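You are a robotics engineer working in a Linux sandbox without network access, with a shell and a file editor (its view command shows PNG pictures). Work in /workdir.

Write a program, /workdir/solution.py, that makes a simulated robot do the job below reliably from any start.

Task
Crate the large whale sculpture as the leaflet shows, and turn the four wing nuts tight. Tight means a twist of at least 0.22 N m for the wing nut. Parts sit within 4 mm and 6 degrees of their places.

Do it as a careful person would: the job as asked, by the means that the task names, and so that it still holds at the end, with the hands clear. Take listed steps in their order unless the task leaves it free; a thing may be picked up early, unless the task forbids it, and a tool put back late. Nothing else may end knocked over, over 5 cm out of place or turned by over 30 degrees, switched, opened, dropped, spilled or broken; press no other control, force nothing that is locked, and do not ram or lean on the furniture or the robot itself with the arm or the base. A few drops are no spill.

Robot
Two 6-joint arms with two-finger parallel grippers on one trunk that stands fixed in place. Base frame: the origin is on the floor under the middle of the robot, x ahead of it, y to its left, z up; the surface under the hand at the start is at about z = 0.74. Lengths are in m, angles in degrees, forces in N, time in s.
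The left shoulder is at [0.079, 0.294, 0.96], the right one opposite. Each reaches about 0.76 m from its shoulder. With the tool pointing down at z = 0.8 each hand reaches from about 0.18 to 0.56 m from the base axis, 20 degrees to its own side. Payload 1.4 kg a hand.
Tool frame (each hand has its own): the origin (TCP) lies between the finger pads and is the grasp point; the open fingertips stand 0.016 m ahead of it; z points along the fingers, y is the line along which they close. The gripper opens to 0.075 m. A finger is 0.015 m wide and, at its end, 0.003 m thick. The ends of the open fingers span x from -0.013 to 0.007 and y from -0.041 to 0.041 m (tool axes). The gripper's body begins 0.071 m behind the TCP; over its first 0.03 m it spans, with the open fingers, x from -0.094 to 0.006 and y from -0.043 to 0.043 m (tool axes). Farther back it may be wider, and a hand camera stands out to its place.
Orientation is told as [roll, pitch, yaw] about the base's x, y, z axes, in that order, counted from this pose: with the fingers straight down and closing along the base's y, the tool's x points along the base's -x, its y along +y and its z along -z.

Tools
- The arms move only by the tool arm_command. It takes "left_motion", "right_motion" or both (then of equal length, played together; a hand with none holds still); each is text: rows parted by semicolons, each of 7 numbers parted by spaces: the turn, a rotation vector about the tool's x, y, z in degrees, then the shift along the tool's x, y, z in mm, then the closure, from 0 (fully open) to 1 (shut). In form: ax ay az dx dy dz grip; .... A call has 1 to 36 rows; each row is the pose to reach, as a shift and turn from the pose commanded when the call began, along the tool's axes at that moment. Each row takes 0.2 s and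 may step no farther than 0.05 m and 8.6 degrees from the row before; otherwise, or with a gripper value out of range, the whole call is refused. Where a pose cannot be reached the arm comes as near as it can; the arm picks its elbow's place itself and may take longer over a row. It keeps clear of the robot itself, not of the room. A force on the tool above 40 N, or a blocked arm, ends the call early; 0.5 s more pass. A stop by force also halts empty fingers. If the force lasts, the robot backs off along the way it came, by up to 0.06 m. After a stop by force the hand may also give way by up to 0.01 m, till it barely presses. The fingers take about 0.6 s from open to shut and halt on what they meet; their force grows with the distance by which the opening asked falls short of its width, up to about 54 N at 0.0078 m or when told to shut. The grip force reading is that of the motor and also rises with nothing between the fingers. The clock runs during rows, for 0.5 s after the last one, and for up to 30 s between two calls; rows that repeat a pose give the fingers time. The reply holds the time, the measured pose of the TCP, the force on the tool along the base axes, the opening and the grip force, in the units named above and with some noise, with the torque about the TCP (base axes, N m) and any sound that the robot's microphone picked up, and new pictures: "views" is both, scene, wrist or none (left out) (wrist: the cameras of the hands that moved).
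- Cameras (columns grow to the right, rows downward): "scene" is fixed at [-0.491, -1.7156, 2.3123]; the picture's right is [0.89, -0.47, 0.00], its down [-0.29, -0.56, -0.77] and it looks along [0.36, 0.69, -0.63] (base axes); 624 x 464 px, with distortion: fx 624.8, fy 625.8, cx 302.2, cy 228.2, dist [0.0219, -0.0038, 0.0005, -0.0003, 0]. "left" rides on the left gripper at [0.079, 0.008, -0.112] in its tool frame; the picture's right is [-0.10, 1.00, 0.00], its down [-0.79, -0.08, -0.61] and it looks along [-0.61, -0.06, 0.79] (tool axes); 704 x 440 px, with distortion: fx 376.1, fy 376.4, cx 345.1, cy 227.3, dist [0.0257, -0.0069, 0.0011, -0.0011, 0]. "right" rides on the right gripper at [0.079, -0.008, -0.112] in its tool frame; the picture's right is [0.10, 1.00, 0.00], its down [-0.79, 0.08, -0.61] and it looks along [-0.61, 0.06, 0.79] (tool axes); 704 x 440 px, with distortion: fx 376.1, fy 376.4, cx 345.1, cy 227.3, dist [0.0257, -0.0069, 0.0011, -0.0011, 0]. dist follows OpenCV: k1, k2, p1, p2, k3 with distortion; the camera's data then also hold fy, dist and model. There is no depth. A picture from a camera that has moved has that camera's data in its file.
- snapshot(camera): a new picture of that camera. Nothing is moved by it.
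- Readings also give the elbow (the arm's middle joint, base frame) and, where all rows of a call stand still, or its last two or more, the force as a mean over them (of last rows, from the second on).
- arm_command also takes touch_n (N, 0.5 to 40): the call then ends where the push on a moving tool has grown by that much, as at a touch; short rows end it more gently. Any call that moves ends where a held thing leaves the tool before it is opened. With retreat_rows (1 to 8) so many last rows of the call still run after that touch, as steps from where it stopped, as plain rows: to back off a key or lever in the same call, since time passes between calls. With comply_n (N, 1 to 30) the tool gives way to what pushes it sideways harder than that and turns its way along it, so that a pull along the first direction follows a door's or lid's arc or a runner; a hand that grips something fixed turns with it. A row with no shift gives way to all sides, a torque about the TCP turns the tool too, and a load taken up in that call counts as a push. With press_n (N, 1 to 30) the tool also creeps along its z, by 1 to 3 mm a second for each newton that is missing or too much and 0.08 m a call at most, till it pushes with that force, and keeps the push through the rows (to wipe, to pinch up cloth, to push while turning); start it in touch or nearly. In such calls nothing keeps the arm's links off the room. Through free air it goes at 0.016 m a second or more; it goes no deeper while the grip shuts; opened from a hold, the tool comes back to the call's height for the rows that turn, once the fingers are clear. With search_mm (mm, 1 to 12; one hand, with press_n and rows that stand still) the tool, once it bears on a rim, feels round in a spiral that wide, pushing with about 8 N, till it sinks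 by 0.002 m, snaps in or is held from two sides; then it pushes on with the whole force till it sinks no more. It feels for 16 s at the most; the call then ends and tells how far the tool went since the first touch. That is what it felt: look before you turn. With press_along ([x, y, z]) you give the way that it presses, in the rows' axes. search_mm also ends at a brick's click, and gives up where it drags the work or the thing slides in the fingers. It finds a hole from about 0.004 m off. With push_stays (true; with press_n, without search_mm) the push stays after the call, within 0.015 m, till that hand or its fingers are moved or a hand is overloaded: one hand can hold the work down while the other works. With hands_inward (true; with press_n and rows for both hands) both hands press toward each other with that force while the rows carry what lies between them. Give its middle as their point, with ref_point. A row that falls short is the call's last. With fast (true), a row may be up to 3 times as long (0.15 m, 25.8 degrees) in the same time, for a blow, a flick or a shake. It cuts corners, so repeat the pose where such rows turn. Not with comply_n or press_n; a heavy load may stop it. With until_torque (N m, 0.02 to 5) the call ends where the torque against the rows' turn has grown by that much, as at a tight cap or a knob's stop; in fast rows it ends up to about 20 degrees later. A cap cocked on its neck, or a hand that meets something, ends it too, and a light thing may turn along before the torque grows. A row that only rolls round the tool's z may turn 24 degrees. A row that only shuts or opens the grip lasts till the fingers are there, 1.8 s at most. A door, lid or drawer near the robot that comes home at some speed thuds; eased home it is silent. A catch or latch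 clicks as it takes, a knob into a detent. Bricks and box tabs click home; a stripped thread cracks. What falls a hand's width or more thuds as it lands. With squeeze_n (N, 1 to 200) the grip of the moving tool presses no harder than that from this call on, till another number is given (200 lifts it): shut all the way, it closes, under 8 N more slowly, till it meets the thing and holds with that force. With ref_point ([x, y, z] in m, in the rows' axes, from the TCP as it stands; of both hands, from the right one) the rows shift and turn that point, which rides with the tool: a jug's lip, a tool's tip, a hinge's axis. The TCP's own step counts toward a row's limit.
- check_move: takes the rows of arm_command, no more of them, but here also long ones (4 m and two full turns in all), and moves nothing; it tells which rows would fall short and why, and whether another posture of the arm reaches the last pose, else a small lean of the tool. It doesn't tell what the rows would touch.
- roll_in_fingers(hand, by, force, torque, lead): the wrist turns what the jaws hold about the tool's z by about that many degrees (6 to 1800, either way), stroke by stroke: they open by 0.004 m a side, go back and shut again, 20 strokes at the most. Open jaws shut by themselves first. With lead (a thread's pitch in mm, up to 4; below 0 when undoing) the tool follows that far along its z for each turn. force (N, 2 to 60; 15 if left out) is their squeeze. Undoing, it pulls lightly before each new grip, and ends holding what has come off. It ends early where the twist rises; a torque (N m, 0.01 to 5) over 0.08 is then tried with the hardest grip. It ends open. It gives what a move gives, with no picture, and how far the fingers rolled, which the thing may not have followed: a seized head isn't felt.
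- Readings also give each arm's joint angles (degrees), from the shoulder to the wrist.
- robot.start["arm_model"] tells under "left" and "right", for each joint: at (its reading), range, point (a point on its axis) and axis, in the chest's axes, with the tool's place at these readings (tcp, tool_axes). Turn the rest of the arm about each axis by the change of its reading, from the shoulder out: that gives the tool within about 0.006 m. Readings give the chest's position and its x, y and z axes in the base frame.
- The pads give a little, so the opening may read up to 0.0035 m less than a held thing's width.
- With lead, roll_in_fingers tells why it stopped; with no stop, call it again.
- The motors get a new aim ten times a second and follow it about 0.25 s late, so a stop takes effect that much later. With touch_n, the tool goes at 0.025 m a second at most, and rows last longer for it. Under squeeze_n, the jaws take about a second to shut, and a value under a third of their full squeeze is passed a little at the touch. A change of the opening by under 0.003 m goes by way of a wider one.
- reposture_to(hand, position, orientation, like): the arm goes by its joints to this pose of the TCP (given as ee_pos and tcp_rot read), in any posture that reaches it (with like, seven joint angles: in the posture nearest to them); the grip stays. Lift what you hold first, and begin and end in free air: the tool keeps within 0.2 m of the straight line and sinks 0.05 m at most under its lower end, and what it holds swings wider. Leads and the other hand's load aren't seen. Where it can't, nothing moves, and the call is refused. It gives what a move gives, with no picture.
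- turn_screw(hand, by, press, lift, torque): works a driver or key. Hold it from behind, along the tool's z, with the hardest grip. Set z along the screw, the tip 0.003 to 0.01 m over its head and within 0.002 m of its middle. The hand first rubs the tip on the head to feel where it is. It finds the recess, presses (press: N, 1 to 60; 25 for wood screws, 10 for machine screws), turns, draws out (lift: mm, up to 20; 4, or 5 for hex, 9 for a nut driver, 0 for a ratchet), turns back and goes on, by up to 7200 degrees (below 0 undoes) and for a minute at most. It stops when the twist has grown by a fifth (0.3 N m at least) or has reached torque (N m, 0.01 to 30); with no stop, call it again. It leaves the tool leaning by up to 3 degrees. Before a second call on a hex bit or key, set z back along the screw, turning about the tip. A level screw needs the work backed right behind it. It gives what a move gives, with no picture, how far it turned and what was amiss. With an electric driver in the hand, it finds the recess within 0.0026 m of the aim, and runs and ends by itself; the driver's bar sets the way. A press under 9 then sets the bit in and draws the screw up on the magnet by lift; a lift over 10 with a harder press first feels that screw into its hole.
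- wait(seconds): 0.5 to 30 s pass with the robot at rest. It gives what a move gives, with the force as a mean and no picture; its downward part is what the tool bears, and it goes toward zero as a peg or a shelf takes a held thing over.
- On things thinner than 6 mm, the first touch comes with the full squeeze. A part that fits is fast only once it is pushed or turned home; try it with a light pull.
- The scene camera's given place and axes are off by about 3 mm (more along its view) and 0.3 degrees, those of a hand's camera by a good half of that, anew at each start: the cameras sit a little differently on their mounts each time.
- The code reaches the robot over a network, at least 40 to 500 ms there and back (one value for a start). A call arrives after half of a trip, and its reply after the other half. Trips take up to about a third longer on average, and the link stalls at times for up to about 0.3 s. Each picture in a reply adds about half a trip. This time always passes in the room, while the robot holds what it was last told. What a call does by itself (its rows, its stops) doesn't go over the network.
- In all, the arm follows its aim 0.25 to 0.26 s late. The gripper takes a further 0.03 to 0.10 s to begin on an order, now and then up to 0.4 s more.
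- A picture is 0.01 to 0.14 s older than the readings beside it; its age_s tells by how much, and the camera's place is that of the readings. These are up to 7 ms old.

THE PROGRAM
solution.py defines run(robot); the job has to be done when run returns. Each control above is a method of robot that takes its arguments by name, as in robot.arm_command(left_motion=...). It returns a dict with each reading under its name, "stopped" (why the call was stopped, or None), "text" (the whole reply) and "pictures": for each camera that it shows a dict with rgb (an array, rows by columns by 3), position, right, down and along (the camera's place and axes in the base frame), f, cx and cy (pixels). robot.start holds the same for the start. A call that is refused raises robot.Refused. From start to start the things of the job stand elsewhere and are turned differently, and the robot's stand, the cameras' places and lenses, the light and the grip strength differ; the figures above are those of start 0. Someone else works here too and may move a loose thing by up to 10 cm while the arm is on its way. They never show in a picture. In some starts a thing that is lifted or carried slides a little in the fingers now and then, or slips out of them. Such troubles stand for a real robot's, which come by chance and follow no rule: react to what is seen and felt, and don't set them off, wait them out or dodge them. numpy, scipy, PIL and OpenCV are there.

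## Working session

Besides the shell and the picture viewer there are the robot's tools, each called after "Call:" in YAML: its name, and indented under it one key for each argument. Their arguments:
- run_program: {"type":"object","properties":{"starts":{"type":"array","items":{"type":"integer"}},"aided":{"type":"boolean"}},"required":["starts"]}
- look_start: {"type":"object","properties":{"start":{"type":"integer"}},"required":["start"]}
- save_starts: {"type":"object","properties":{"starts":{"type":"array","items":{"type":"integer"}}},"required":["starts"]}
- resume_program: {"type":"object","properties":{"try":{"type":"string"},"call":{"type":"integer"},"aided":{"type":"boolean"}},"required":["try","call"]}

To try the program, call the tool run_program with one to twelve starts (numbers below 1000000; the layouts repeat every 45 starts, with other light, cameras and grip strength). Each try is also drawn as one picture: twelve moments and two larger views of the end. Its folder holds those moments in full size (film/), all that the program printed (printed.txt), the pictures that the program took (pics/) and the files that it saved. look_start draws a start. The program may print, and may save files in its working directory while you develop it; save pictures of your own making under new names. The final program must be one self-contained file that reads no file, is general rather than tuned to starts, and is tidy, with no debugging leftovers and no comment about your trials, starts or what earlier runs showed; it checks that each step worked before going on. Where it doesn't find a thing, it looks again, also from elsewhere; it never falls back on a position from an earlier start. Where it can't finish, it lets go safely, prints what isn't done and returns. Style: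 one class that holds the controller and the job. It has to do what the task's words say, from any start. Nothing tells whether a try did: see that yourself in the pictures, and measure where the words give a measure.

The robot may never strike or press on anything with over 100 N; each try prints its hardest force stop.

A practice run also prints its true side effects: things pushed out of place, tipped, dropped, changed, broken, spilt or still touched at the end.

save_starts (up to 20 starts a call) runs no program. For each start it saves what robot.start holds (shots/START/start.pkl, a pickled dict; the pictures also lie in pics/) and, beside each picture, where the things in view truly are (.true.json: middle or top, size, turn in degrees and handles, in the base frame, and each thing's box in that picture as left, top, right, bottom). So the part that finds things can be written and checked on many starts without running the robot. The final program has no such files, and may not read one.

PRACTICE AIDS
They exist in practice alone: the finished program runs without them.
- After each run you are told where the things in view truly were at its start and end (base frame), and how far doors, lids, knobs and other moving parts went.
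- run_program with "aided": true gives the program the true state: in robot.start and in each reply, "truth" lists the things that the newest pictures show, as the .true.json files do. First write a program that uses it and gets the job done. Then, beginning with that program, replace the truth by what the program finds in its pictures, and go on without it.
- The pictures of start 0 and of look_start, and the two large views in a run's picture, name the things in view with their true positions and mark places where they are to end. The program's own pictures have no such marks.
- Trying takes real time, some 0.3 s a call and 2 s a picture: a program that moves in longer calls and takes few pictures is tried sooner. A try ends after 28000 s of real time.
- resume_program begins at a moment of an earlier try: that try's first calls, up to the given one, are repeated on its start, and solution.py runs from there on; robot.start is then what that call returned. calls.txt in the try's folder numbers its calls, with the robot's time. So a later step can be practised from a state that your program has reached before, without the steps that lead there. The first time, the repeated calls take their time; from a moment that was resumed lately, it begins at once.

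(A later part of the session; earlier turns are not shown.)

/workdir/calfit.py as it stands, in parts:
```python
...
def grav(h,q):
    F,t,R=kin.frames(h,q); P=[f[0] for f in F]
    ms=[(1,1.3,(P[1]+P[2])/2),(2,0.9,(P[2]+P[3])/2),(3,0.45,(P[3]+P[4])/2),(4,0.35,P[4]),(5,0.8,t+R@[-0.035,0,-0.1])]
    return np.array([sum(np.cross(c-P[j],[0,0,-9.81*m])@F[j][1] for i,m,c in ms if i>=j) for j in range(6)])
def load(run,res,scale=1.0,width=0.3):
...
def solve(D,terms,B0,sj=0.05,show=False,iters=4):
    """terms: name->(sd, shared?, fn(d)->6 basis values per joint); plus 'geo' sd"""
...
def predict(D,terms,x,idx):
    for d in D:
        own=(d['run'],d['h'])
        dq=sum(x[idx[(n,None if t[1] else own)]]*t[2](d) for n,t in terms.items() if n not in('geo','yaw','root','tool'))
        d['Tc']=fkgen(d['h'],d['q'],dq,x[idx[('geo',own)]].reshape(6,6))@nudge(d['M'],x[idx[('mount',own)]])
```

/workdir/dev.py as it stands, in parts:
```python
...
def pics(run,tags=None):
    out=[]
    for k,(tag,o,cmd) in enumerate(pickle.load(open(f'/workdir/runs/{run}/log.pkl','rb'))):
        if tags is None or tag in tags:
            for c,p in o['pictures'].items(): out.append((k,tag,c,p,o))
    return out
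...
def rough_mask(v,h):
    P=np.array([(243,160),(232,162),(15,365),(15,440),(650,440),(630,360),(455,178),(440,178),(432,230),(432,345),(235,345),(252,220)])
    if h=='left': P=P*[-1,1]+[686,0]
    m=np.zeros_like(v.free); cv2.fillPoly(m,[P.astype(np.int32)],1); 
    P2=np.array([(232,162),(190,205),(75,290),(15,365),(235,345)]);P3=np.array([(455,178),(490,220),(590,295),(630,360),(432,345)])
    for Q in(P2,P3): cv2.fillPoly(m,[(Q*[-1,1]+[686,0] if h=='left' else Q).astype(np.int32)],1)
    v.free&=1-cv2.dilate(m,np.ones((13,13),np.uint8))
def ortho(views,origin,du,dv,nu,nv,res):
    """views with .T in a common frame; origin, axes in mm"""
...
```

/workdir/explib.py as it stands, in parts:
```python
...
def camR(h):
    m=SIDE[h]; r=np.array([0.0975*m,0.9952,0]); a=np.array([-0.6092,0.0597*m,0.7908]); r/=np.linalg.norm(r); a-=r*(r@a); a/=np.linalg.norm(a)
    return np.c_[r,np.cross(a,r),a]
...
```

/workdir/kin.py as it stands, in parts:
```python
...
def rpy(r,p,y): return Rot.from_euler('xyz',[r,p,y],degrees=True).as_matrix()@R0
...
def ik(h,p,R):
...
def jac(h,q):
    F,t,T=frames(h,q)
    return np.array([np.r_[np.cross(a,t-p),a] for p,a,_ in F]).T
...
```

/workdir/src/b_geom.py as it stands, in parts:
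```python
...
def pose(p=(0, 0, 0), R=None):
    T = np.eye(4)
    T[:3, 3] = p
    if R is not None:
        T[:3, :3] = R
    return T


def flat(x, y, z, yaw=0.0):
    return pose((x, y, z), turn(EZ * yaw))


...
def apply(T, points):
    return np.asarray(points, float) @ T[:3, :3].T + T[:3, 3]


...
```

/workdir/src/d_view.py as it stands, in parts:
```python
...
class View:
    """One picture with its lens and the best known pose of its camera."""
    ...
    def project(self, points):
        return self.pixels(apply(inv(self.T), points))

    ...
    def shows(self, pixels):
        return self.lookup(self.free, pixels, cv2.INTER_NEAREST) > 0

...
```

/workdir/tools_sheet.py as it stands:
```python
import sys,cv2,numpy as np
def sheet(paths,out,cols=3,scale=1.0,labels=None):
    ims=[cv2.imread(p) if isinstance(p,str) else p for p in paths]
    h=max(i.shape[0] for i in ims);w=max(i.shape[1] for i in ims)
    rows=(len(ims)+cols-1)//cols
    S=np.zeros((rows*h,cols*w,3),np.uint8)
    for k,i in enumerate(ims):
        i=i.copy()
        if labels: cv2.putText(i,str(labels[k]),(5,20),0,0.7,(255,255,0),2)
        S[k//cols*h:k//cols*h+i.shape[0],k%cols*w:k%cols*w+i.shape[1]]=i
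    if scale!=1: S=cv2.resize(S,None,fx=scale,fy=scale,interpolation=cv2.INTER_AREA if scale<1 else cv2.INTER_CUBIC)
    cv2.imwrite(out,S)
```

Call:
run_program:
  starts: [7,3,5]

```text
start 7: the program ran to its end; ended at 156 s after 111 calls; force stops 0; side effects: none; picture: runs/008_start7/film.png
truly, at the start (base frame, m): foam cradle middle [0.586, 0.155, 0.758], turned 105.0 degrees; foam cradle middle [0.623, -0.034, 0.758], turned -82.0 degrees; large whale sculpture middle [0.628, 0.326, 0.761], turned -22.0 degrees; corner post middle [0.503, -0.21, 0.787], turned -33.0 degrees; corner post middle [0.306, -0.102, 0.787], turned -180.0 degrees; corner post middle [0.609, -0.173, 0.787], turned -91.0 degrees; corner post middle [0.584, -0.236, 0.787], turned -9.0 degrees; long slat middle [0.382, 0.284, 0.768], turned -2.0 degrees; long slat middle [0.381, 0.25, 0.768], turned -2.0 degrees; long slat middle [0.38, 0.216, 0.768], turned -2.0 degrees; long slat middle [0.379, 0.182, 0.768], turned -2.0 degrees; short slat middle [0.345, 0.487, 0.768], turned 6.0 degrees; short slat middle [0.349, 0.454, 0.768], turned 6.0 degrees; short slat middle [0.352, 0.42, 0.768], turned 6.0 degrees; short slat middle [0.356, 0.386, 0.768], turned 6.0 degrees; crate lid middle [0.527, -0.43, 0.756], turned 104.0 degrees
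truly, at the end (base frame, m): foam cradle middle [0.586, 0.155, 0.758], turned 105.0 degrees; foam cradle middle [0.623, -0.034, 0.758], turned -82.0 degrees; large whale sculpture middle [0.628, 0.326, 0.761], turned -22.0 degrees; corner post middle [0.503, -0.21, 0.787], turned -33.0 degrees; corner post middle [0.306, -0.102, 0.787], turned -180.0 degrees; corner post middle [0.609, -0.173, 0.787], turned -91.0 degrees; corner post middle [0.584, -0.236, 0.787], turned -9.0 degrees; long slat middle [0.382, 0.284, 0.768], turned -2.0 degrees; long slat middle [0.381, 0.25, 0.768], turned -2.0 degrees; long slat middle [0.38, 0.216, 0.768], turned -2.0 degrees; long slat middle [0.379, 0.182, 0.768], turned -2.0 degrees; short slat middle [0.345, 0.487, 0.768], turned 6.0 degrees; short slat middle [0.349, 0.454, 0.768], turned 6.0 degrees; short slat middle [0.352, 0.42, 0.768], turned 6.0 degrees; short slat middle [0.356, 0.386, 0.768], turned 6.0 degrees; crate lid middle [0.527, -0.43, 0.756], turned 104.0 degrees
31, 0.337, 1.0186]
left_tcp_rot: [-0.1, -0.6, 15.2]
left_wrist_force: [0.6, 0.1, 0.8]
left_torque: [0.04, 0.03, -0.03]
left_gripper_width: 0.0749
left_grip_force: 0.0
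left_joint angles: [-15.5, -19.4, 0.0, 111.7, 87.1, 89.9, -0.3]
left_elbow: [-0.0075, 0.2812, 1.2081]
right_ee_pos: [0.3626, -0.2988, 0.7554]
right_tcp_rot: [-0.1, -0.7, 0.1]
right_wrist_force: [-0.1, 0.3, 0.4]
right_torque: [-0.01, 0.02, -0.02]
right_gripper_width: 0.0
right_grip_force: 44.5
right_joint angles: [0.2, 34.4, 0.0, 115.5, 29.5, 90.1, 0.1]
right_elbow: [0.2256, -0.2967, 1.1794]
right joints allow a turn about the tool's z of: [120.0, -120.0]
chest position: [0.0, 0.0, 0.9601]
chest axes: [[1.0, 0.0, 0.0], [0.0, 1.0, 0.0], [0.0, 0.0, 1.0]]
stopped in row 13 (right hand): the force on the tool changed by as much as was asked; the commanded pose now lies on the row's line, as far along as the tool got
clock: 154.7
left_ee_pos: [0.1931, 0.337, 1.0186]
left_tcp_rot: [-0.1, -0.6, 15.2]
left_wrist_force: [0.4, 0.0, -0.5]
left_mean force: [-0.15, -0.07, -0.23]
left_torque: [0.03, -0.02, 0.01]
left_gripper_width: 0.0749
left_grip_force: 0.0
left_joint angles: [-15.5, -19.4, 0.0, 111.7, 87.1, 89.9, -0.3]
left_elbow: [-0.0075, 0.2812, 1.2081]
right_ee_pos: [0.3626, -0.2988, 0.7554]
right_tcp_rot: [-0.1, -0.7, 0.1]
right_wrist_force: [0.5, -0.2, 0.5]
right_mean force: [0.02, 0.14, 0.26]
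right_torque: [-0.02, 0.03, 0.02]
right_gripper_width: 0.0
right_grip_force: 44.7
right_joint angles: [0.2, 34.4, 0.0, 115.5, 29.5, 90.1, 0.1]
right_elbow: [0.2256, -0.2967, 1.1794]
right joints allow a turn about the tool's z of: [120.0, -120.0]
chest position: [0.0, 0.0, 0.9601]
chest axes: [[1.0, 0.0, 0.0], [0.0, 1.0, 0.0], [0.0, 0.0, 1.0]]
clock: 155.8
left_ee_pos: [0.1931, 0.337, 1.0186]
left_tcp_rot: [-0.1, -0.6, 15.2]
left_wrist_force: [0.0, -0.4, 0.2]
left_torque: [-0.02, 0.02, 0.01]
left_gripper_width: 0.0749
left_grip_force: 0.0
left_joint angles: [-15.5, -19.4, 0.0, 111.7, 87.1, 89.9, -0.3]
left_elbow: [-0.0075, 0.2812, 1.2081]
right_ee_pos: [0.3572, -0.2989, 0.7698]
right_tcp_rot: [-0.1, 0.4, 0.2]
right_wrist_force: [-0.2, 0.5, -0.8]
right_torque: [0.03, -0.02, -0.01]
right_gripper_width: 0.0
right_grip_force: 44.8
right_joint angles: [0.2, 32.1, 0.0, 115.3, 33.0, 90.1, 0.1]
right_elbow: [0.218, -0.2985, 1.1841]
right joints allow a turn about the tool's z of: [120.0, -120.0]
chest position: [0.0, 0.0, 0.9601]
chest axes: [[1.0, 0.0, 0.0], [0.0, 1.0, 0.0], [0.0, 0.0, 1.0]]
wall 1797966058.8869467

start 3: the program ran to its end; ended at 42 s after 49 calls; force stops 0; side effects: none; picture: runs/008_start3/film.png
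truly, at the start (base frame, m): foam cradle middle [0.573, -0.148, 0.758], turned 25.0 degrees; foam cradle middle [0.555, -0.075, 0.758], turned 59.0 degrees; large whale sculpture middle [0.569, 0.064, 0.761], turned -169.0 degrees; corner post middle [0.287, -0.275, 0.787], turned 153.0 degrees; corner post middle [0.424, -0.353, 0.787], turned -130.0 degrees; corner post middle [0.517, -0.35, 0.787], turned 71.0 degrees; corner post middle [0.241, -0.424, 0.787], turned -150.0 degrees; long slat middle [0.344, 0.138, 0.768], turned 0.0 degrees; long slat middle [0.344, 0.104, 0.768], turned 0.0 degrees; long slat middle [0.344, 0.07, 0.768], turned 0.0 degrees; long slat middle [0.344, 0.036, 0.768], turned 0.0 degrees; short slat middle [0.375, 0.319, 0.768], turned -18.0 degrees; short slat middle [0.365, 0.287, 0.768], turned -18.0 degrees; short slat middle [0.354, 0.255, 0.768], turned -18.0 degrees; short slat middle [0.343, 0.223, 0.768], turned -18.0 degrees; crate lid middle [0.485, -0.54, 0.756], turned 2.0 degrees
truly, at the end (base frame, m): foam cradle middle [0.573, -0.148, 0.758], turned 25.0 degrees; foam cradle middle [0.555, -0.075, 0.758], turned 59.0 degrees; large whale sculpture middle [0.569, 0.064, 0.761], turned -169.0 degrees; corner post middle [0.287, -0.275, 0.787], turned 153.0 degrees; corner post middle [0.424, -0.353, 0.787], turned -130.0 degrees; corner post middle [0.517, -0.35, 0.787], turned 71.0 degrees; corner post middle [0.241, -0.424, 0.787], turned -150.0 degrees; long slat middle [0.344, 0.138, 0.768], turned 0.0 degrees; long slat middle [0.344, 0.104, 0.768], turned 0.0 degrees; long slat middle [0.344, 0.07, 0.768], turned 0.0 degrees; long slat middle [0.344, 0.036, 0.768], turned 0.0 degrees; short slat middle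 [0.375, 0.319, 0.768], turned -18.0 degrees; short slat middle [0.365, 0.287, 0.768], turned -18.0 degrees; short slat middle [0.354, 0.255, 0.768], turned -18.0 degrees; short slat middle [0.343, 0.223, 0.768], turned -18.0 degrees; crate lid middle [0.485, -0.54, 0.756], turned 2.0 degrees
0.   0.1] w 0.0751 None 29.8
fine right cmd [ 0.401  -0.2502  0.9511] got [0.4023, -0.2508, 0.955] [0.0, -16.1, 20.1] F [-0.1, -0.5, 1.4] dq [0.1 0.6 0.1 0.1 0.2 0.2] w 0.0751 None 30.8
fine right cmd [ 0.4  -0.25  0.95] got [0.4011, -0.2506, 0.9537] [-0.1, -15.7, 20.2] F [0.8, -0.3, 0.7] dq [0.1 0.5 0.2 0.1 0.2 0.3] w 0.0751 None 31.6
fine right cmd [ 0.399  -0.2498  0.9489] got [0.3993, -0.2502, 0.9515] [0.0, -15.3, 20.2] F [-0.3, -0.1, 1.0] dq [ 0.2  0.6 -0.1  0.2  0.3  0.4] w 0.0751 None 32.4
fine right cmd [ 0.398  -0.2495  0.9479] got [0.3989, -0.2497, 0.9515] [0.2, -15.2, 19.9] F [-0.1, -0.1, 0.5] dq [ 0.2  0.7 -0.   0.2  0.4  0.1] w 0.0751 None 33.2
fine right cmd [ 0.3971 -0.2493  0.9468] got [0.3978, -0.2496, 0.9501] [0.2, -14.7, 20.0] F [-1.5, -1.2, 0.5] dq [0.2 0.6 0.1 0.1 0.4 0.2] w 0.0751 None 33.9
fine right cmd [ 0.3961 -0.249   0.9458] got [0.396, -0.2494, 0.9478] [0.2, -14.1, 20.1] F [-2.1, -0.4, -1.7] dq [ 0.2  0.4 -0.  -0.   0.4  0.3] w 0.0751 None 34.7
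fine right cmd [ 0.3861 -0.2469  0.9357] got [0.3889, -0.2474, 0.9402] [-0.2, -12.0, 20.0] F [-1.8, -0.8, -0.2] dq [0.2 0.8 0.1 0.5 0.4 0.4] w 0.0751 None 35.5
fine right cmd [ 0.3861 -0.2469  0.9357] got [0.3886, -0.2473, 0.9402] [-0.3, -11.9, 20.1] F [-0.8, -1.0, 0.2] dq [0.1 0.8 0.1 0.4 0.2 0.4] w 0.0751 None 36.3
fine right cmd [ 0.3861 -0.2469  0.9357] got [0.3886, -0.2473, 0.9402] [-0.3, -11.9, 20.1] F [0.1, 0.7, 0.2] dq [0.1 0.8 0.1 0.4 0.2 0.4] w 0.0751 None 37.1
fine right cmd [ 0.3961 -0.249   0.9458] got [0.3918, -0.2482, 0.9413] [0.0, -12.6, 20.0] F [-0.3, 0.8, -1.1] dq [-0.4 -0.2 -0.7 -0.1 -0.3 -0.3] w 0.0751 None 37.9
fine right cmd [ 0.3961 -0.249   0.9458] got [0.3918, -0.2482, 0.9413] [0.0, -12.6, 20.0] F [-1.0, 0.1, -0.4] dq [-0.4 -0.2 -0.7 -0.1 -0.2 -0.3] w 0.0751 None 38.6
fine right cmd [ 0.3911 -0.2479  0.9406] got [0.3911, -0.2472, 0.9412] [-0.2, -12.4, 20.2] F [0.8, -1.0, 0.4] dq [-0.2  0.3 -0.2  0.2  0.1  0.2] w 0.0751 None 39.4
fine right cmd [ 0.3961 -0.249   0.9458] got [0.3924, -0.2489, 0.9414] [0.0, -12.7, 20.1] F [-1.6, -0.6, -1.5] dq [-0.2 -0.2 -0.6 -0.1 -0.2  0. ] w 0.0751 None 40.2
fine right cmd [ 0.3758 -0.2452  0.9262] got [0.3782, -0.245, 0.9305] [-0.5, -8.8, 19.8] F [-1.2, -0.5, 0.5] dq [ 0.1  0.8 -0.   0.5  0.3  0.2] w 0.0751 None 41.0
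fine right cmd [ 0.3961 -0.249   0.9458] got [0.3918, -0.2478, 0.9389] [0.2, -12.0, 19.9] F [-0.8, 0.3, -1.4] dq [-0.4 -0.8 -0.4 -0.3 -0.2 -0.3] w 0.0751 None 41.8
wall fine 32.87369418144226
wall 1797965944.6174319

start 5: the program ran to its end; ended at 42 s after 49 calls; force stops 0; side effects: none; picture: runs/008_start5/film.png
truly, at the start (base frame, m): foam cradle middle [0.572, -0.201, 0.758], turned -139.0 degrees; foam cradle middle [0.569, -0.298, 0.758], turned -11.0 degrees; large whale sculpture middle [0.517, 0.297, 0.761], turned -85.0 degrees; corner post middle [0.226, -0.35, 0.787], turned 44.0 degrees; corner post middle [0.461, -0.314, 0.787], turned 81.0 degrees; corner post middle [0.349, -0.317, 0.787], turned 167.0 degrees; corner post middle [0.253, -0.264, 0.787], turned -73.0 degrees; long slat middle [0.326, 0.184, 0.768], turned 4.0 degrees; long slat middle [0.328, 0.15, 0.768], turned 4.0 degrees; long slat middle [0.331, 0.116, 0.768], turned 4.0 degrees; long slat middle [0.333, 0.082, 0.768], turned 4.0 degrees; short slat middle [0.264, 0.366, 0.768], turned 16.0 degrees; short slat middle [0.273, 0.334, 0.768], turned 16.0 degrees; short slat middle [0.282, 0.301, 0.768], turned 16.0 degrees; short slat middle [0.291, 0.268, 0.768], turned 16.0 degrees; crate lid middle [0.476, -0.537, 0.756], turned 91.0 degrees
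truly, at the end (base frame, m): foam cradle middle [0.572, -0.201, 0.758], turned -139.0 degrees; foam cradle middle [0.569, -0.298, 0.758], turned -11.0 degrees; large whale sculpture middle [0.517, 0.297, 0.761], turned -85.0 degrees; corner post middle [0.226, -0.35, 0.787], turned 44.0 degrees; corner post middle [0.461, -0.314, 0.787], turned 81.0 degrees; corner post middle [0.349, -0.317, 0.787], turned 167.0 degrees; corner post middle [0.253, -0.264, 0.787], turned -73.0 degrees; long slat middle [0.326, 0.184, 0.768], turned 4.0 degrees; long slat middle [0.328, 0.15, 0.768], turned 4.0 degrees; long slat middle [0.331, 0.116, 0.768], turned 4.0 degrees; long slat middle [0.333, 0.082, 0.768], turned 4.0 degrees; short slat middle [0.264, 0.366, 0.768], turned 16.0 degrees; short slat middle [0.273, 0.334, 0.768], turned 16.0 degrees; short slat middle [0.282, 0.301, 0.768], turned 16.0 degrees; short slat middle [0.291, 0.268, 0.768], turned 16.0 degrees; crate lid middle [0.476, -0.537, 0.756], turned 91.0 degrees
 [1.1, 0.9, -0.3] dq [0.  0.4 0.1 0.5 0.1 0.2] w 0.075 None 29.8
fine right cmd [ 0.401  -0.2502  0.9511] got [0.4027, -0.2508, 0.9545] [-0.1, -16.1, 20.2] F [1.0, -0.1, 1.5] dq [0.1 0.5 0.2 0.2 0.2 0.3] w 0.075 None 30.6
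fine right cmd [ 0.4  -0.25  0.95] got [0.4015, -0.2507, 0.9533] [0.0, -15.9, 20.3] F [-0.7, -0.1, 0.1] dq [0.2 0.6 0.1 0.3 0.3 0.4] w 0.075 None 31.4
fine right cmd [ 0.399  -0.2498  0.9489] got [0.4004, -0.2506, 0.9527] [0.0, -15.6, 20.3] F [-0.7, -1.2, -0.1] dq [0.2 0.6 0.1 0.2 0.3 0.5] w 0.075 None 32.1
fine right cmd [ 0.398  -0.2495  0.9479] got [0.3993, -0.2497, 0.9518] [0.0, -15.3, 20.0] F [-1.5, -0.9, -0.7] dq [ 0.1  0.7 -0.   0.3  0.2  0.1] w 0.075 None 33.0
fine right cmd [ 0.3971 -0.2493  0.9468] got [0.3978, -0.2496, 0.9501] [0.1, -14.8, 19.8] F [0.1, -0.4, -0.1] dq [ 0.2  0.6 -0.   0.1  0.3  0.1] w 0.075 None 33.8
fine right cmd [ 0.3961 -0.249   0.9458] got [0.3975, -0.249, 0.95] [0.1, -14.7, 19.9] F [2.1, -0.5, 1.2] dq [0.1 0.7 0.1 0.2 0.4 0.1] w 0.075 None 34.6
fine right cmd [ 0.3861 -0.2469  0.9357] got [0.3893, -0.2472, 0.9409] [-0.4, -12.0, 20.0] F [-1.2, -0.4, -0.2] dq [0.1 0.8 0.2 0.4 0.2 0.3] w 0.075 None 35.4
fine right cmd [ 0.3861 -0.2469  0.9357] got [0.3892, -0.2468, 0.941] [-0.3, -12.0, 20.0] F [0.0, -0.3, 0.8] dq [0.  0.8 0.2 0.4 0.2 0.2] w 0.075 None 36.2
fine right cmd [ 0.3861 -0.2469  0.9357] got [0.3892, -0.2467, 0.9409] [-0.3, -12.0, 20.0] F [-0.5, -0.4, 0.4] dq [0.  0.8 0.2 0.4 0.2 0.2] w 0.075 None 37.0
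fine right cmd [ 0.3961 -0.249   0.9458] got [0.3918, -0.2478, 0.9426] [0.1, -12.7, 19.8] F [1.0, 1.1, -0.5] dq [-0.4 -0.1 -0.4 -0.3 -0.2 -0.4] w 0.075 None 37.8
fine right cmd [ 0.3961 -0.249   0.9458] got [0.3918, -0.2479, 0.9426] [0.0, -12.7, 19.8] F [0.1, 0.2, 0.4] dq [-0.4 -0.2 -0.4 -0.3 -0.2 -0.4] w 0.075 None 38.6
fine right cmd [ 0.3911 -0.2479  0.9406] got [0.3916, -0.2476, 0.9423] [-0.3, -12.6, 20.0] F [0.8, -0.8, 0.7] dq [-0.1  0.3  0.1  0.2  0.   0.1] w 0.075 None 39.4
fine right cmd [ 0.3961 -0.249   0.9458] got [0.393, -0.2485, 0.9431] [-0.2, -12.9, 19.9] F [1.4, 0.3, -0.8] dq [-0.4 -0.1 -0.4 -0.2 -0.4 -0.3] w 0.075 None 40.2
fine right cmd [ 0.3758 -0.2452  0.9262] got [0.3792, -0.245, 0.9325] [-0.7, -9.0, 19.7] F [0.1, -0.7, 1.8] dq [0.  1.  0.3 0.3 0.1 0. ] w 0.075 None 41.0
fine right cmd [ 0.3961 -0.249   0.9458] got [0.3909, -0.2493, 0.9386] [0.0, -11.8, 20.0] F [1.0, 0.3, -0.7] dq [-0.3 -0.8 -0.5 -0.5 -0.4 -0.2] w 0.075 None 41.8
wall fine 32.61703634262085
wall 1797965945.989164
```

```bash
cd /workdir && grep -h wall runs/008_*/printed.txt; grep -E "^(press|up|touch|no)" runs/008_start7/printed.txt; cat > t_x.py <<'E'
from dev import *
import kin
import matplotlib
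E
cat > t_x.py <<'E'
from dev import *
import kin
np.set_printoptions(precision=2)
for run in ['008_start7']:
  L=pickle.load(open(f'runs/{run}/log.pkl','rb'));h='right';q0=None
  for tag,o,cmd in L[1:]:
    if tag in('home','fine','press','up'):
        q=kin.ik(h,np.array(o[h+'_ee_pos']),kin.rpy(*o[h+'_tcp_rot']))[0]; qc=kin.ik(h,*cmd[h])[0]
        if q0 is None: q0=qc
        print(tag,'%.1f'%((qc-q0)[0]/DEG),(q-q0)/DEG,(qc-q)/DEG,(kin.jac(h,q).T@np.r_[o[h+'_wrist_force'],o[h+'_torque']]) if tag=='press' else '')
E
python3 t_x.py
```

```text
wall 1797965908.9138532 2114
wall fine 32.87369418144226
wall 1797965944.6174319
wall 1797965910.3511171 2130
wall fine 32.61703634262085
wall 1797965945.989164
wall 1797965910.23523 2126
wall fine 35.350709199905396
wall 1797966058.8869467
press right cmd [ 0.36 -0.3   0.79] got [0.3609, -0.2982, 0.7925] [-0.1, -0.5, 0.1] F [0.3, 0.4, 0.0] dq [-0.4  0.6 -0.1  0.1 -0.2 -0.3] w 0.0 None 133.2
press right cmd [ 0.36  -0.3    0.775] got [0.3621, -0.2984, 0.7784] [-0.1, -0.6, 0.1] F [0.2, 0.1, 1.0] dq [-0.4  0.6  0.1 -0.1 -0.2 -0.3] w 0.0 None 134.4
press right cmd [ 0.36 -0.3   0.77] got [0.3621, -0.2983, 0.7739] [-0.1, -0.7, 0.1] F [0.3, 0.4, 1.1] dq [-0.4  0.8  0.  -0.1 -0.1 -0.3] w 0.0 None 135.7
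press right cmd [ 0.36  -0.3    0.765] got [0.3628, -0.2984, 0.7688] [-0.1, -0.6, 0.1] F [0.7, -0.4, 0.1] dq [-0.4  0.6  0.2 -0.2 -0.1 -0.3] w 0.0 None 137.1
press right cmd [ 0.36 -0.3   0.76] got [0.363, -0.2984, 0.7646] [-0.1, -0.6, 0.1] F [0.2, 0.4, 0.5] dq [-0.3  0.7  0.2 -0.4 -0.1 -0.3] w 0.0 None 138.4
press right cmd [ 0.36  -0.3    0.755] got [0.3628, -0.2987, 0.759] [-0.1, -0.6, 0.1] F [0.4, 0.5, 0.2] dq [-0.3  0.6  0.3 -0.3 -0.1 -0.2] w 0.0 None 139.7
press right cmd [ 0.36 -0.3   0.75] got [0.3628, -0.2991, 0.7548] [-0.1, -0.7, 0.1] F [-0.1, 0.5, 4.0] dq [-0.2  0.9  0.  -0.3 -0.1 -0.2] w 0.0 None 141.0
press right cmd [ 0.36  -0.3    0.745] got [0.363, -0.2991, 0.7543] [-0.1, -0.7, 0.1] F [-1.5, 1.1, 6.8] dq [-0.2  1.6  0.2 -1.1 -0.1 -0.2] w 0.0 None 142.3
press right cmd [ 0.36 -0.3   0.74] got [0.3627, -0.2989, 0.754] [-0.1, -0.7, 0.1] F [-1.3, -0.5, 8.6] dq [-0.2  2.4  0.3 -2.  -0.1 -0.1] w 0.0 None 143.6
press right cmd [ 0.36  -0.3    0.735] got [0.3627, -0.2988, 0.7535] [-0.1, -0.7, 0.1] F [-3.0, -0.1, 11.8] dq [-0.2  3.1  0.3 -2.9 -0.1 -0.2] w 0.0 None 144.9
press right cmd [ 0.36 -0.3   0.73] got [0.3629, -0.2992, 0.7529] [-0.1, -0.5, 0.1] F [-2.1, 1.0, 15.0] dq [-0.2  3.8  0.7 -4.1 -0.1 -0.1] w 0.0 None 146.2
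press right cmd [ 0.36  -0.3    0.725] got [0.3629, -0.2992, 0.7524] [-0.1, -0.2, 0.1] F [-2.1, 1.0, 18.8] dq [-0.2  4.3  1.  -5.2 -0.1 -0.1] w 0.0 None 147.5
press right cmd [ 0.36 -0.3   0.72] got [0.3629, -0.299, 0.752] [-0.1, 0.0, 0.0] F [-2.4, 1.3, 21.7] dq [-0.2  5.   1.3 -6.4 -0.1 -0.1] w 0.0 None 148.8
up right cmd [ 0.36 -0.3   0.8 ] got [0.3555, -0.2995, 0.7962] [0.0, 0.8, 0.1] F [0.4, 0.4, -0.9] dq [-0.1 -0.4 -0.7  0.2  0.  -0.1] w 0.0 None 150.3
touch right cmd [ 0.36  -0.3    0.735] got [0.3626, -0.2988, 0.7554] [-0.1, -0.7, 0.1] F [-0.1, 0.3, 0.4] dq [-0.2  3.4  0.4 -3.3 -0.1 -0.1] w 0.0 stopped in row 13 (right hand): the force on the tool changed by as much as was asked; the commanded pose now lies on the row's line, as far along as the tool got 153.6
home 0.0 [ 0.1  -0.21  0.19 -0.06  0.42  0.1 ] [-0.1   0.21 -0.19  0.06 -0.42 -0.1 ] 
fine 0.2 [ 0.21 -0.26  0.27 -0.13  0.57  0.3 ] [-0.01  0.46 -0.07  0.33 -0.37 -0.1 ] 
fine 0.4 [ 0.28 -0.14  0.34  0.02  0.47  0.46] [ 0.12  0.54  0.06  0.38 -0.07 -0.06] 
fine 0.6 [0.32 0.14 0.52 0.16 0.5  0.46] [0.28 0.46 0.08 0.44 0.1  0.14] 
fine 0.8 [0.72 0.44 0.73 0.5  0.83 0.72] [ 0.08  0.36  0.07  0.3  -0.03  0.08] 
fine 1.0 [0.94 0.55 0.82 0.67 1.13 0.81] [ 0.06  0.45  0.18  0.33 -0.13  0.19] 
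fine 1.2 [1.02 0.85 0.92 0.86 1.18 0.96] [0.18 0.35 0.28 0.34 0.02 0.24] 
fine 1.4 [1.26 0.96 0.92 1.22 1.39 1.09] [0.14 0.44 0.48 0.18 0.01 0.31] 
fine 1.6 [1.24 1.25 1.17 1.21 1.28 1.05] [0.36 0.35 0.43 0.39 0.32 0.55] 
fine 1.4 [1.25 1.25 1.19 1.29 1.3  1.05] [0.15 0.15 0.21 0.11 0.1  0.35] 
fine 1.2 [1.23 1.22 1.21 1.28 1.41 1.13] [-0.03 -0.02 -0.01 -0.08 -0.21  0.07] 
fine 1.0 [1.01 1.18 1.19 1.2  1.06 1.03] [-0.01 -0.18 -0.19 -0.2  -0.06 -0.03] 
fine 0.8 [0.9  1.25 1.1  1.04 0.9  0.92] [-0.1  -0.45 -0.3  -0.24 -0.1  -0.12] 
fine 0.6 [0.81 1.11 1.08 0.72 0.8  0.85] [-0.21 -0.51 -0.48 -0.12 -0.2  -0.25] 
fine 0.4 [0.57 1.02 0.92 0.57 0.69 0.73] [-0.17 -0.62 -0.52 -0.17 -0.29 -0.33] 
fine 0.2 [0.38 0.59 0.66 0.08 0.51 0.11] [-0.18 -0.39 -0.46  0.12 -0.31  0.09] 
fine 0.0 [0.27 0.55 0.34 0.07 0.33 0.11] [-0.27 -0.55 -0.34 -0.07 -0.33 -0.11] 
fine -0.2 [0.05 0.41 0.33 0.06 0.07 0.  ] [-0.25 -0.61 -0.53 -0.26 -0.27 -0.2 ] 
fine -0.4 [-0.12  0.2   0.01 -0.2  -0.03 -0.12] [-0.28 -0.6  -0.41 -0.2  -0.37 -0.28] 
fine -0.6 [-0.27  0.15 -0.2  -0.29 -0.32 -0.15] [-0.33 -0.75 -0.4  -0.31 -0.28 -0.45] 
fine -0.8 [-0.5  -0.2  -0.39 -0.71 -0.62 -0.79] [-0.3  -0.6  -0.41 -0.09 -0.18 -0.01] 
fine -1.0 [-0.73 -0.23 -0.47 -0.68 -0.75 -0.82] [-0.27 -0.77 -0.53 -0.32 -0.25 -0.18] 
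fine -1.2 [-0.92 -0.41 -0.98 -0.78 -0.87 -0.94] [-0.28 -0.79 -0.22 -0.42 -0.33 -0.26] 
fine -1.1 [-0.85 -0.51 -0.84 -0.94 -0.77 -0.87] [-0.25 -0.59 -0.26 -0.16 -0.33 -0.23] 
fine -1.0 [-0.75 -0.55 -0.96 -0.79 -0.77 -0.87] [-0.25 -0.45 -0.04 -0.21 -0.23 -0.13] 
fine -0.9 [-0.72 -0.53 -1.01 -0.76 -0.76 -0.84] [-0.18 -0.37  0.11 -0.14 -0.14 -0.06] 
fine -0.8 [-0.59 -0.61 -0.89 -0.79 -0.79 -0.91] [-0.21 -0.19  0.09 -0.01 -0.01  0.11] 
fine -0.7 [-0.65 -0.53 -0.97 -0.7  -0.75 -0.88] [-0.05 -0.17  0.27 -0.    0.05  0.18] 
fine -0.6 [-0.59 -0.59 -0.71 -0.59 -0.77 -0.84] [-0.01 -0.01  0.11 -0.01  0.17  0.24] 
fine -0.5 [-0.58 -0.56 -0.45 -0.58 -0.7  -0.85] [ 0.08  0.06 -0.05  0.08  0.2   0.35] 
fine -0.4 [-0.52 -0.6  -0.31 -0.32 -0.49 -0.43] [ 0.12  0.2  -0.09 -0.08  0.09  0.03] 
fine -0.3 [-0.48 -0.52 -0.33 -0.37 -0.48 -0.39] [0.18 0.22 0.03 0.07 0.18 0.09] 
fine -0.2 [-0.49 -0.61 -0.23 -0.39 -0.49 -0.4 ] [0.29 0.41 0.03 0.19 0.29 0.2 ] 
fine -0.1 [-0.3  -0.44 -0.25 -0.1  -0.16 -0.34] [ 0.2   0.34  0.15 -0.    0.06  0.24] 
fine 0.0 [-0.26 -0.45 -0.24  0.   -0.13 -0.31] [ 0.26  0.45  0.24 -0.    0.13  0.31] 
fine 0.1 [-0.26 -0.45 -0.03  0.01 -0.19 -0.32] [0.36 0.55 0.13 0.09 0.29 0.42] 
fine 0.2 [ 0.07 -0.25 -0.05  0.07  0.12 -0.11] [0.13 0.45 0.25 0.13 0.08 0.31] 
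fine 0.3 [ 0.12 -0.37  0.4  -0.07  0.2   0.02] [ 0.18  0.67 -0.1   0.37  0.1   0.28] 
fine 0.4 [ 0.17 -0.26  0.32  0.11  0.15  0.06] [0.23 0.66 0.08 0.29 0.25 0.34] 
fine 1.4 [1.23 0.88 1.05 1.1  1.29 1.16] [0.17 0.52 0.35 0.3  0.11 0.24] 
fine 1.4 [1.25 0.88 1.04 1.1  1.29 1.18] [0.15 0.52 0.36 0.3  0.11 0.22] 
fine 1.4 [1.25 0.88 1.06 1.08 1.29 1.18] [0.15 0.52 0.34 0.32 0.11 0.22] 
fine 0.4 [0.72 0.67 0.85 0.48 0.72 0.41] [-0.32 -0.27 -0.45 -0.08 -0.32 -0.01] 
fine 0.4 [0.7  0.69 0.82 0.49 0.72 0.39] [-0.3  -0.29 -0.42 -0.09 -0.32  0.01] 
fine 0.9 [0.89 0.68 0.95 0.76 0.8  0.85] [ 0.01  0.22 -0.05  0.14  0.1   0.05] 
fine 0.4 [0.62 0.77 0.67 0.81 0.51 0.6 ] [-0.22 -0.37 -0.27 -0.41 -0.11 -0.2 ] 
fine 2.4 [2.17 2.04 1.97 2.08 2.43 2.28] [ 0.23  0.36  0.43  0.32 -0.03  0.12] 
fine 0.4 [0.8  1.56 0.86 0.27 0.89 0.56] [-0.4  -1.16 -0.46  0.13 -0.49 -0.16] 
press -8.3 [ -7.99  17.    16.26 -19.05   3.1   11.53] [-0.36  0.6  -0.16  0.05 -0.1  -0.26] [ 0.11 -0.01 -0.08 -0.03 -0.05  0.03]
press -8.3 [ -8.02  19.13  16.85 -21.87   3.1   11.49] [-0.33  0.64  0.08 -0.11 -0.1  -0.23] [ 0.03 -0.29 -0.2   0.02 -0.01  0.  ]
press -8.3 [ -8.    19.72  17.19 -22.9    3.1   11.51] [-0.34  0.8  -0.03 -0.07 -0.1  -0.24] [ 0.08 -0.36 -0.27 -0.02 -0.07  0.06]
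press -8.3 [ -8.02  20.68  17.11 -23.68   3.1   11.49] [-0.33  0.61  0.26 -0.26 -0.1  -0.23] [-0.13 -0.16 -0.3  -0.16  0.1  -0.01]
press -8.3 [ -8.02  21.35  17.22 -24.47   3.1   11.49] [-0.33  0.71  0.33 -0.44 -0.1  -0.23] [ 0.07 -0.11 -0.08  0.04 -0.03  0.07]
press -8.3 [ -8.07  22.2   17.49 -25.58   3.1   11.44] [-0.28  0.66  0.23 -0.29 -0.1  -0.18] [ 0.17 -0.13 -0.19 -0.08 -0.03  0.  ]
press -8.3 [ -8.14  22.79  17.75 -26.53   3.1   11.38] [-0.21  0.88  0.12 -0.29 -0.1  -0.11] [ 0.17 -1.16 -0.54  0.14 -0.    0.  ]
press -8.3 [ -8.14  22.9   17.71 -26.6    3.1   11.38] [-0.21  1.59  0.28 -1.17 -0.1  -0.11] [ 0.33 -1.68 -0.33  0.58 -0.14  0.05]
press -8.3 [ -8.1   22.9   17.8  -26.7    3.1   11.41] [-0.24  2.42  0.28 -2.   -0.1  -0.14] [-0.16 -2.26 -0.69  0.57  0.07 -0.01]
press -8.3 [ -8.09  22.98  17.82 -26.79   3.1   11.43] [-0.26  3.18  0.35 -2.83 -0.1  -0.16] [-0.05 -2.78 -0.35  1.15  0.04  0.01]
press -8.3 [ -8.15  23.26  17.54 -26.6    3.1   11.36] [-0.19  3.76  0.68 -3.94 -0.1  -0.09] [ 0.29 -3.88 -1.16  1.06 -0.12  0.05]
press -8.3 [ -8.15  23.57  17.2  -26.27   3.1   11.36] [-0.19  4.32  1.05 -5.17 -0.1  -0.09] [ 0.32 -4.97 -1.66  1.23 -0.09  0.02]
press -8.3 [ -8.13  23.78  16.98 -26.06   3.1   11.48] [-0.21  4.98  1.29 -6.27 -0.1  -0.21] [ 0.38 -5.75 -1.91  1.42 -0.19  0.08]
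up -8.3 [ -8.25  16.63  16.07 -17.2    3.    11.26] [-0.1  -0.4  -0.63  0.23 -0.    0.  ] 
```

```bash
cd /workdir && cat > t_x.py <<'E'
from dev import *
P=pics('008_start7',['grip'])
print([(k,h) for k,tag,h,p,o in P])
sheet([np.ascontiguousarray(p['rgb'][:300,130:560,::-1][::-1,::-1]) for k,tag,h,p,o in P],'tmp/a.png',4,1,labels=[p[0] for p in P])
P=pics('008_start7',['nut'])
sheet([np.ascontiguousarray(p['rgb'][40:200,260:430,::-1][::-1,::-1]) for k,tag,h,p,o in P],'tmp/b.png',4,2.3,labels=[p[0] for p in P])
E
python3 t_x.py
```

```text
[(69, 'right'), (70, 'right'), (72, 'right'), (73, 'right'), (75, 'right'), (76, 'right'), (78, 'right'), (79, 'right')]
```

View /workdir/tmp/a.png

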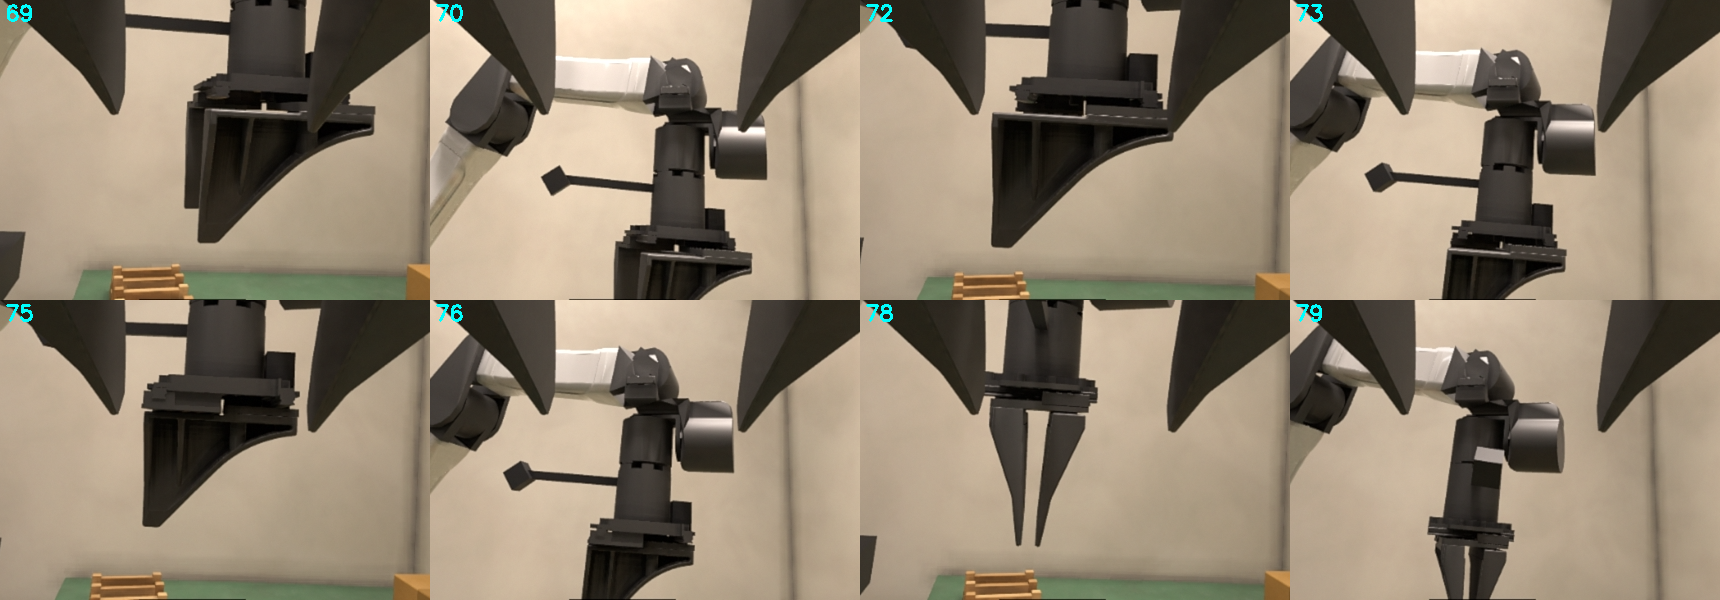

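View /workdir/tmp/b.png

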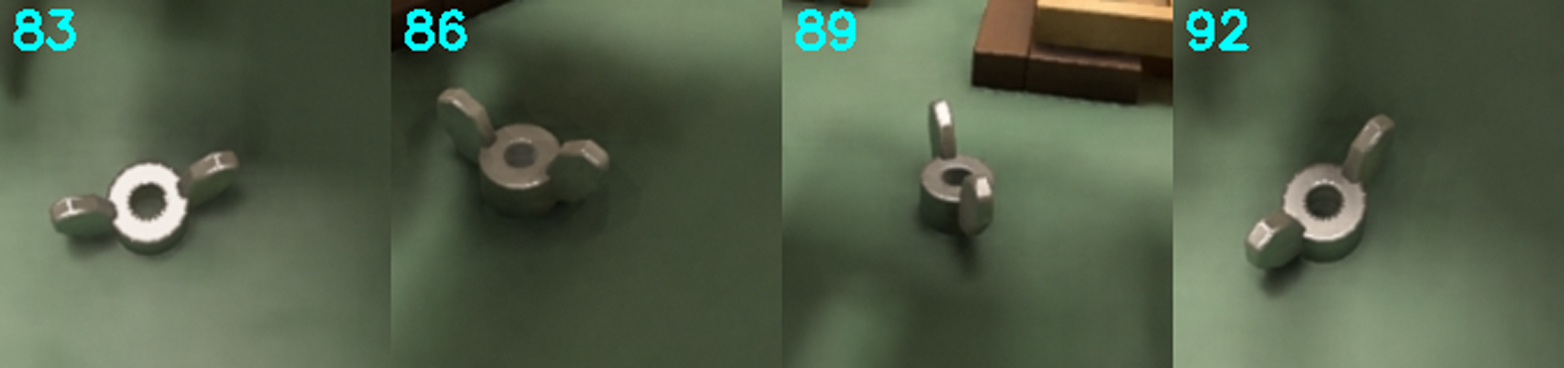

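```bash
cd /workdir && cat > t_x.py <<'E'
from dev import *
import kin,calfit,explib
res,par=pickle.load(open('tmp/base1.pkl','rb'))
D=calfit.load('007_start7',res,1.0065); B0={'007_start7':[0.463,-0.015,0.762]}
terms={n:calfit.TERMS[n] for n in ['off','play','comp','gsign']}; terms.update(root=(15,15,5,0.3,0.3,0.3),tool=(2,2,2,0.2,0.2,0.2))
x,idx=calfit.solve(D,terms,B0,show=1)
def true(o,h):
    q=kin.ik(h,np.array(o[h+'_ee_pos']),kin.rpy(*o[h+'_tcp_rot']))[0]
    d=dict(run='007_start7',h=h,q=q,M=pose(explib.CAMP[h],explib.camR(h)),g=calfit.grav(h,q),play=np.zeros(6)); calfit.predict([d],terms,x,idx)
    return d['Tc'],d['Tc']@inv(d['M'])
P={k:(p,o) for k,tag,h,p,o in pics('008_start7',['grip'])}
out=[]
def vw(k):
    p,o=P[k]; v=View(p); v.T=inv(true(o,'left')[1])@true(o,'right')[0]; v.rgb=(255*(v.rgb/255)**0.55).astype(np.uint8); print(k,v.T[:3,3]); return v
out.append(ortho([vw(75)],(30,0,-120),(-1,0,0),(0,0,1),150,150,0.25))
out.append(ortho([vw(78)],(0,-75,-120),(0,1,0),(0,0,1),150,150,0.25))
out.append(ortho([vw(76)],(120,0,-300),(-1,0,0),(0,0,1),300,300,0.5))
sheet(out,'tmp/a.png',3)
E
python3 t_x.py
```

```text
['off', 'play', 'comp', 'gsign', 'root', 'tool'] sj 0.05 cost 68 evidence -2385 tip rms [0.34 0.24 0.3  0.04 0.05 0.08]
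   ('base', '007_start7') [-0.  0.  0. -0.] +- [0.01 0.01 0.01 0.01]
   ('mount', ('007_start7', 'right')) [-0.02 -0.12 -0.64 -0.04  0.   -0.  ] +- [1.1  1.1  1.11 0.12 0.13 0.14]
   ('geo', ('007_start7', 'right')) [15.42 -1.26 -6.44 -0.3  -0.26 -0.   -0.   -0.   -0.   -0.   -0.   -0.   -0.   -0.    0.   -0.    0.    0.   -0.   -0.    0.    0.    0.   -0.   -0.   -0.   -0.   -0.
 -0.   -0.    0.93 -0.96  0.16  0.05 -0.02  0.01] +- 
   ('off', ('007_start7', 'right')) [-0.33 -0.25  0.21  2.97 -1.08 -4.2 ] +- [0.31 0.38 0.96 0.35 0.07 0.26]
   ('play', None) [0.11 0.05 0.03 0.02 0.03 0.03] +- [0.01 0.02 0.03 0.02 0.01 0.01]
   ('comp', None) [ 0.    0.03 -0.05  0.48  0.07 -0.  ] +- [0.5  0.02 0.16 0.15 0.34 0.5 ]
   ('gsign', None) [ 0.   -0.    0.    0.09  0.14 -0.01] +- [0.3  0.3  0.3  0.28 0.04 0.06]
   ('mount', ('007_start7', 'left')) [ 0.    0.02 -1.19 -0.02  0.05  0.03] +- [1.1  1.1  1.11 0.12 0.13 0.14]
   ('geo', ('007_start7', 'left')) [-7.69  0.33 -3.64  0.23 -0.42  0.    0.   -0.    0.   -0.    0.    0.    0.   -0.   -0.   -0.   -0.   -0.   -0.   -0.   -0.    0.   -0.   -0.   -0.    0.   -0.    0.
 -0.   -0.    1.61  2.24  0.15 -0.11 -0.    0.01] +- 
   ('off', ('007_start7', 'left')) [-0.23  0.15 -0.16 -2.24 -0.75 -0.05] +- [0.31 0.39 0.96 0.4  0.09 0.27]
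75 [-0.0488 -0.2693 -0.0577]
78 [ 0.2345 -0.0027 -0.0583]
76 [-0.0096 -0.4099 -0.0735]
```

View /workdir/tmp/a.png

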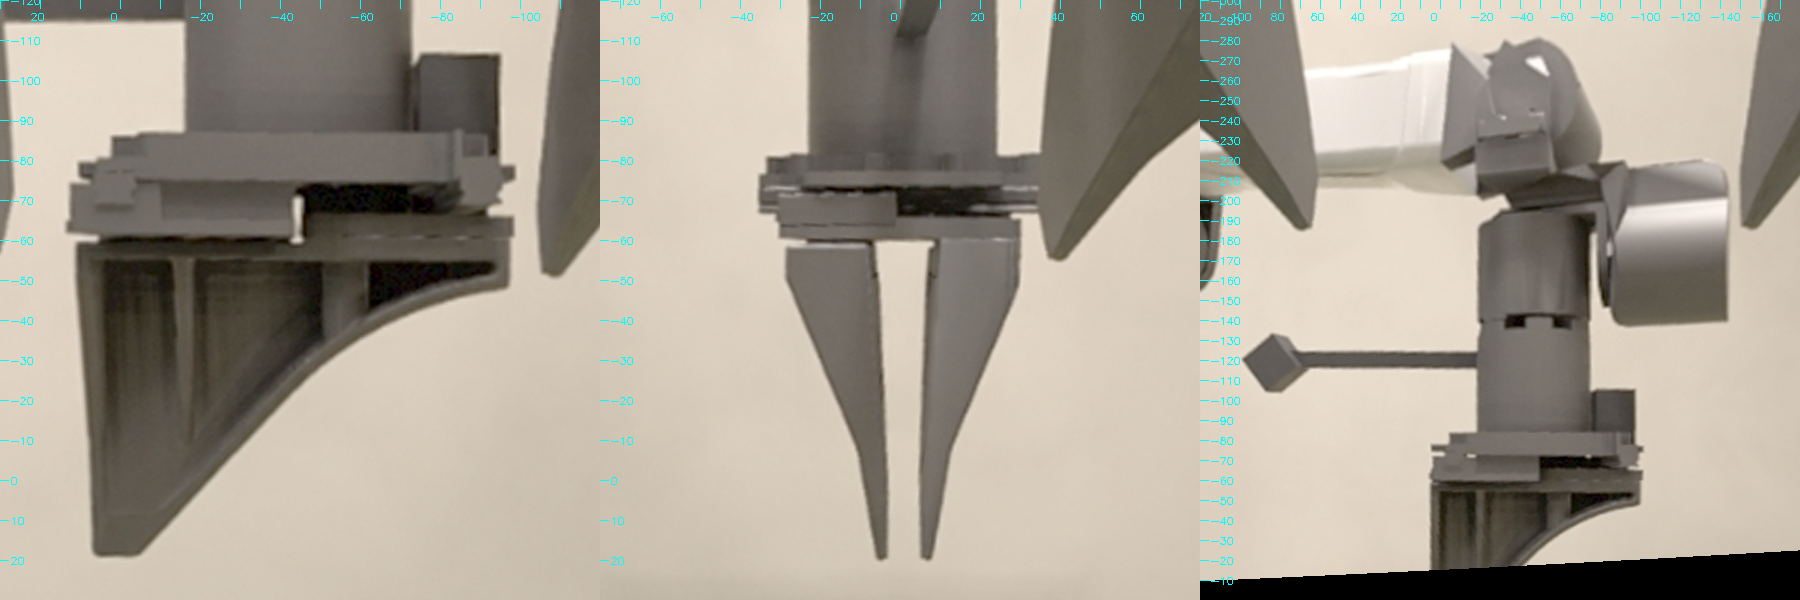

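```bash
cd /workdir && cat > t_x.py <<'E'
from dev import *
par,Ts=pickle.load(open('tmp/parts2.pkl','rb'))
W=flat(0.631,0.319,0.7423,-22*DEG)
out=[]
for k,tag,h,p,o in pics('007_start7'):
    if k not in Ts or h!='left': continue
    v=View(p); rough_mask(v,h); v.T=Ts[k]
    uv=v.project(apply(W,[[83,0,20],[-83,0,35],[0,0,20]]*np.array(MM)))
    if v.shows(uv).all():
        c=uv[2]; r=int(max(np.abs(uv-c).max()*1.25,60))
        im=cv2.getRectSubPix(v.rgb,(2*r,2*r),tuple(c.astype(float)))[::-1,::-1,::-1]
        out.append((k,cv2.resize(im,(380,380),interpolation=cv2.INTER_CUBIC))); print(k,apply(inv(W),v.T[:3,3]))
sheet([o[1] for o in out[:12]],'tmp/a.png',4,labels=[o[0] for o in out[:12]])
E
python3 t_x.py
```

```text
82 [-0.1724 -0.0746  0.1597]
85 [-0.1102  0.0766  0.2218]
87 [-0.3325  0.141   0.2275]
88 [-0.3398  0.1378  0.2101]
```

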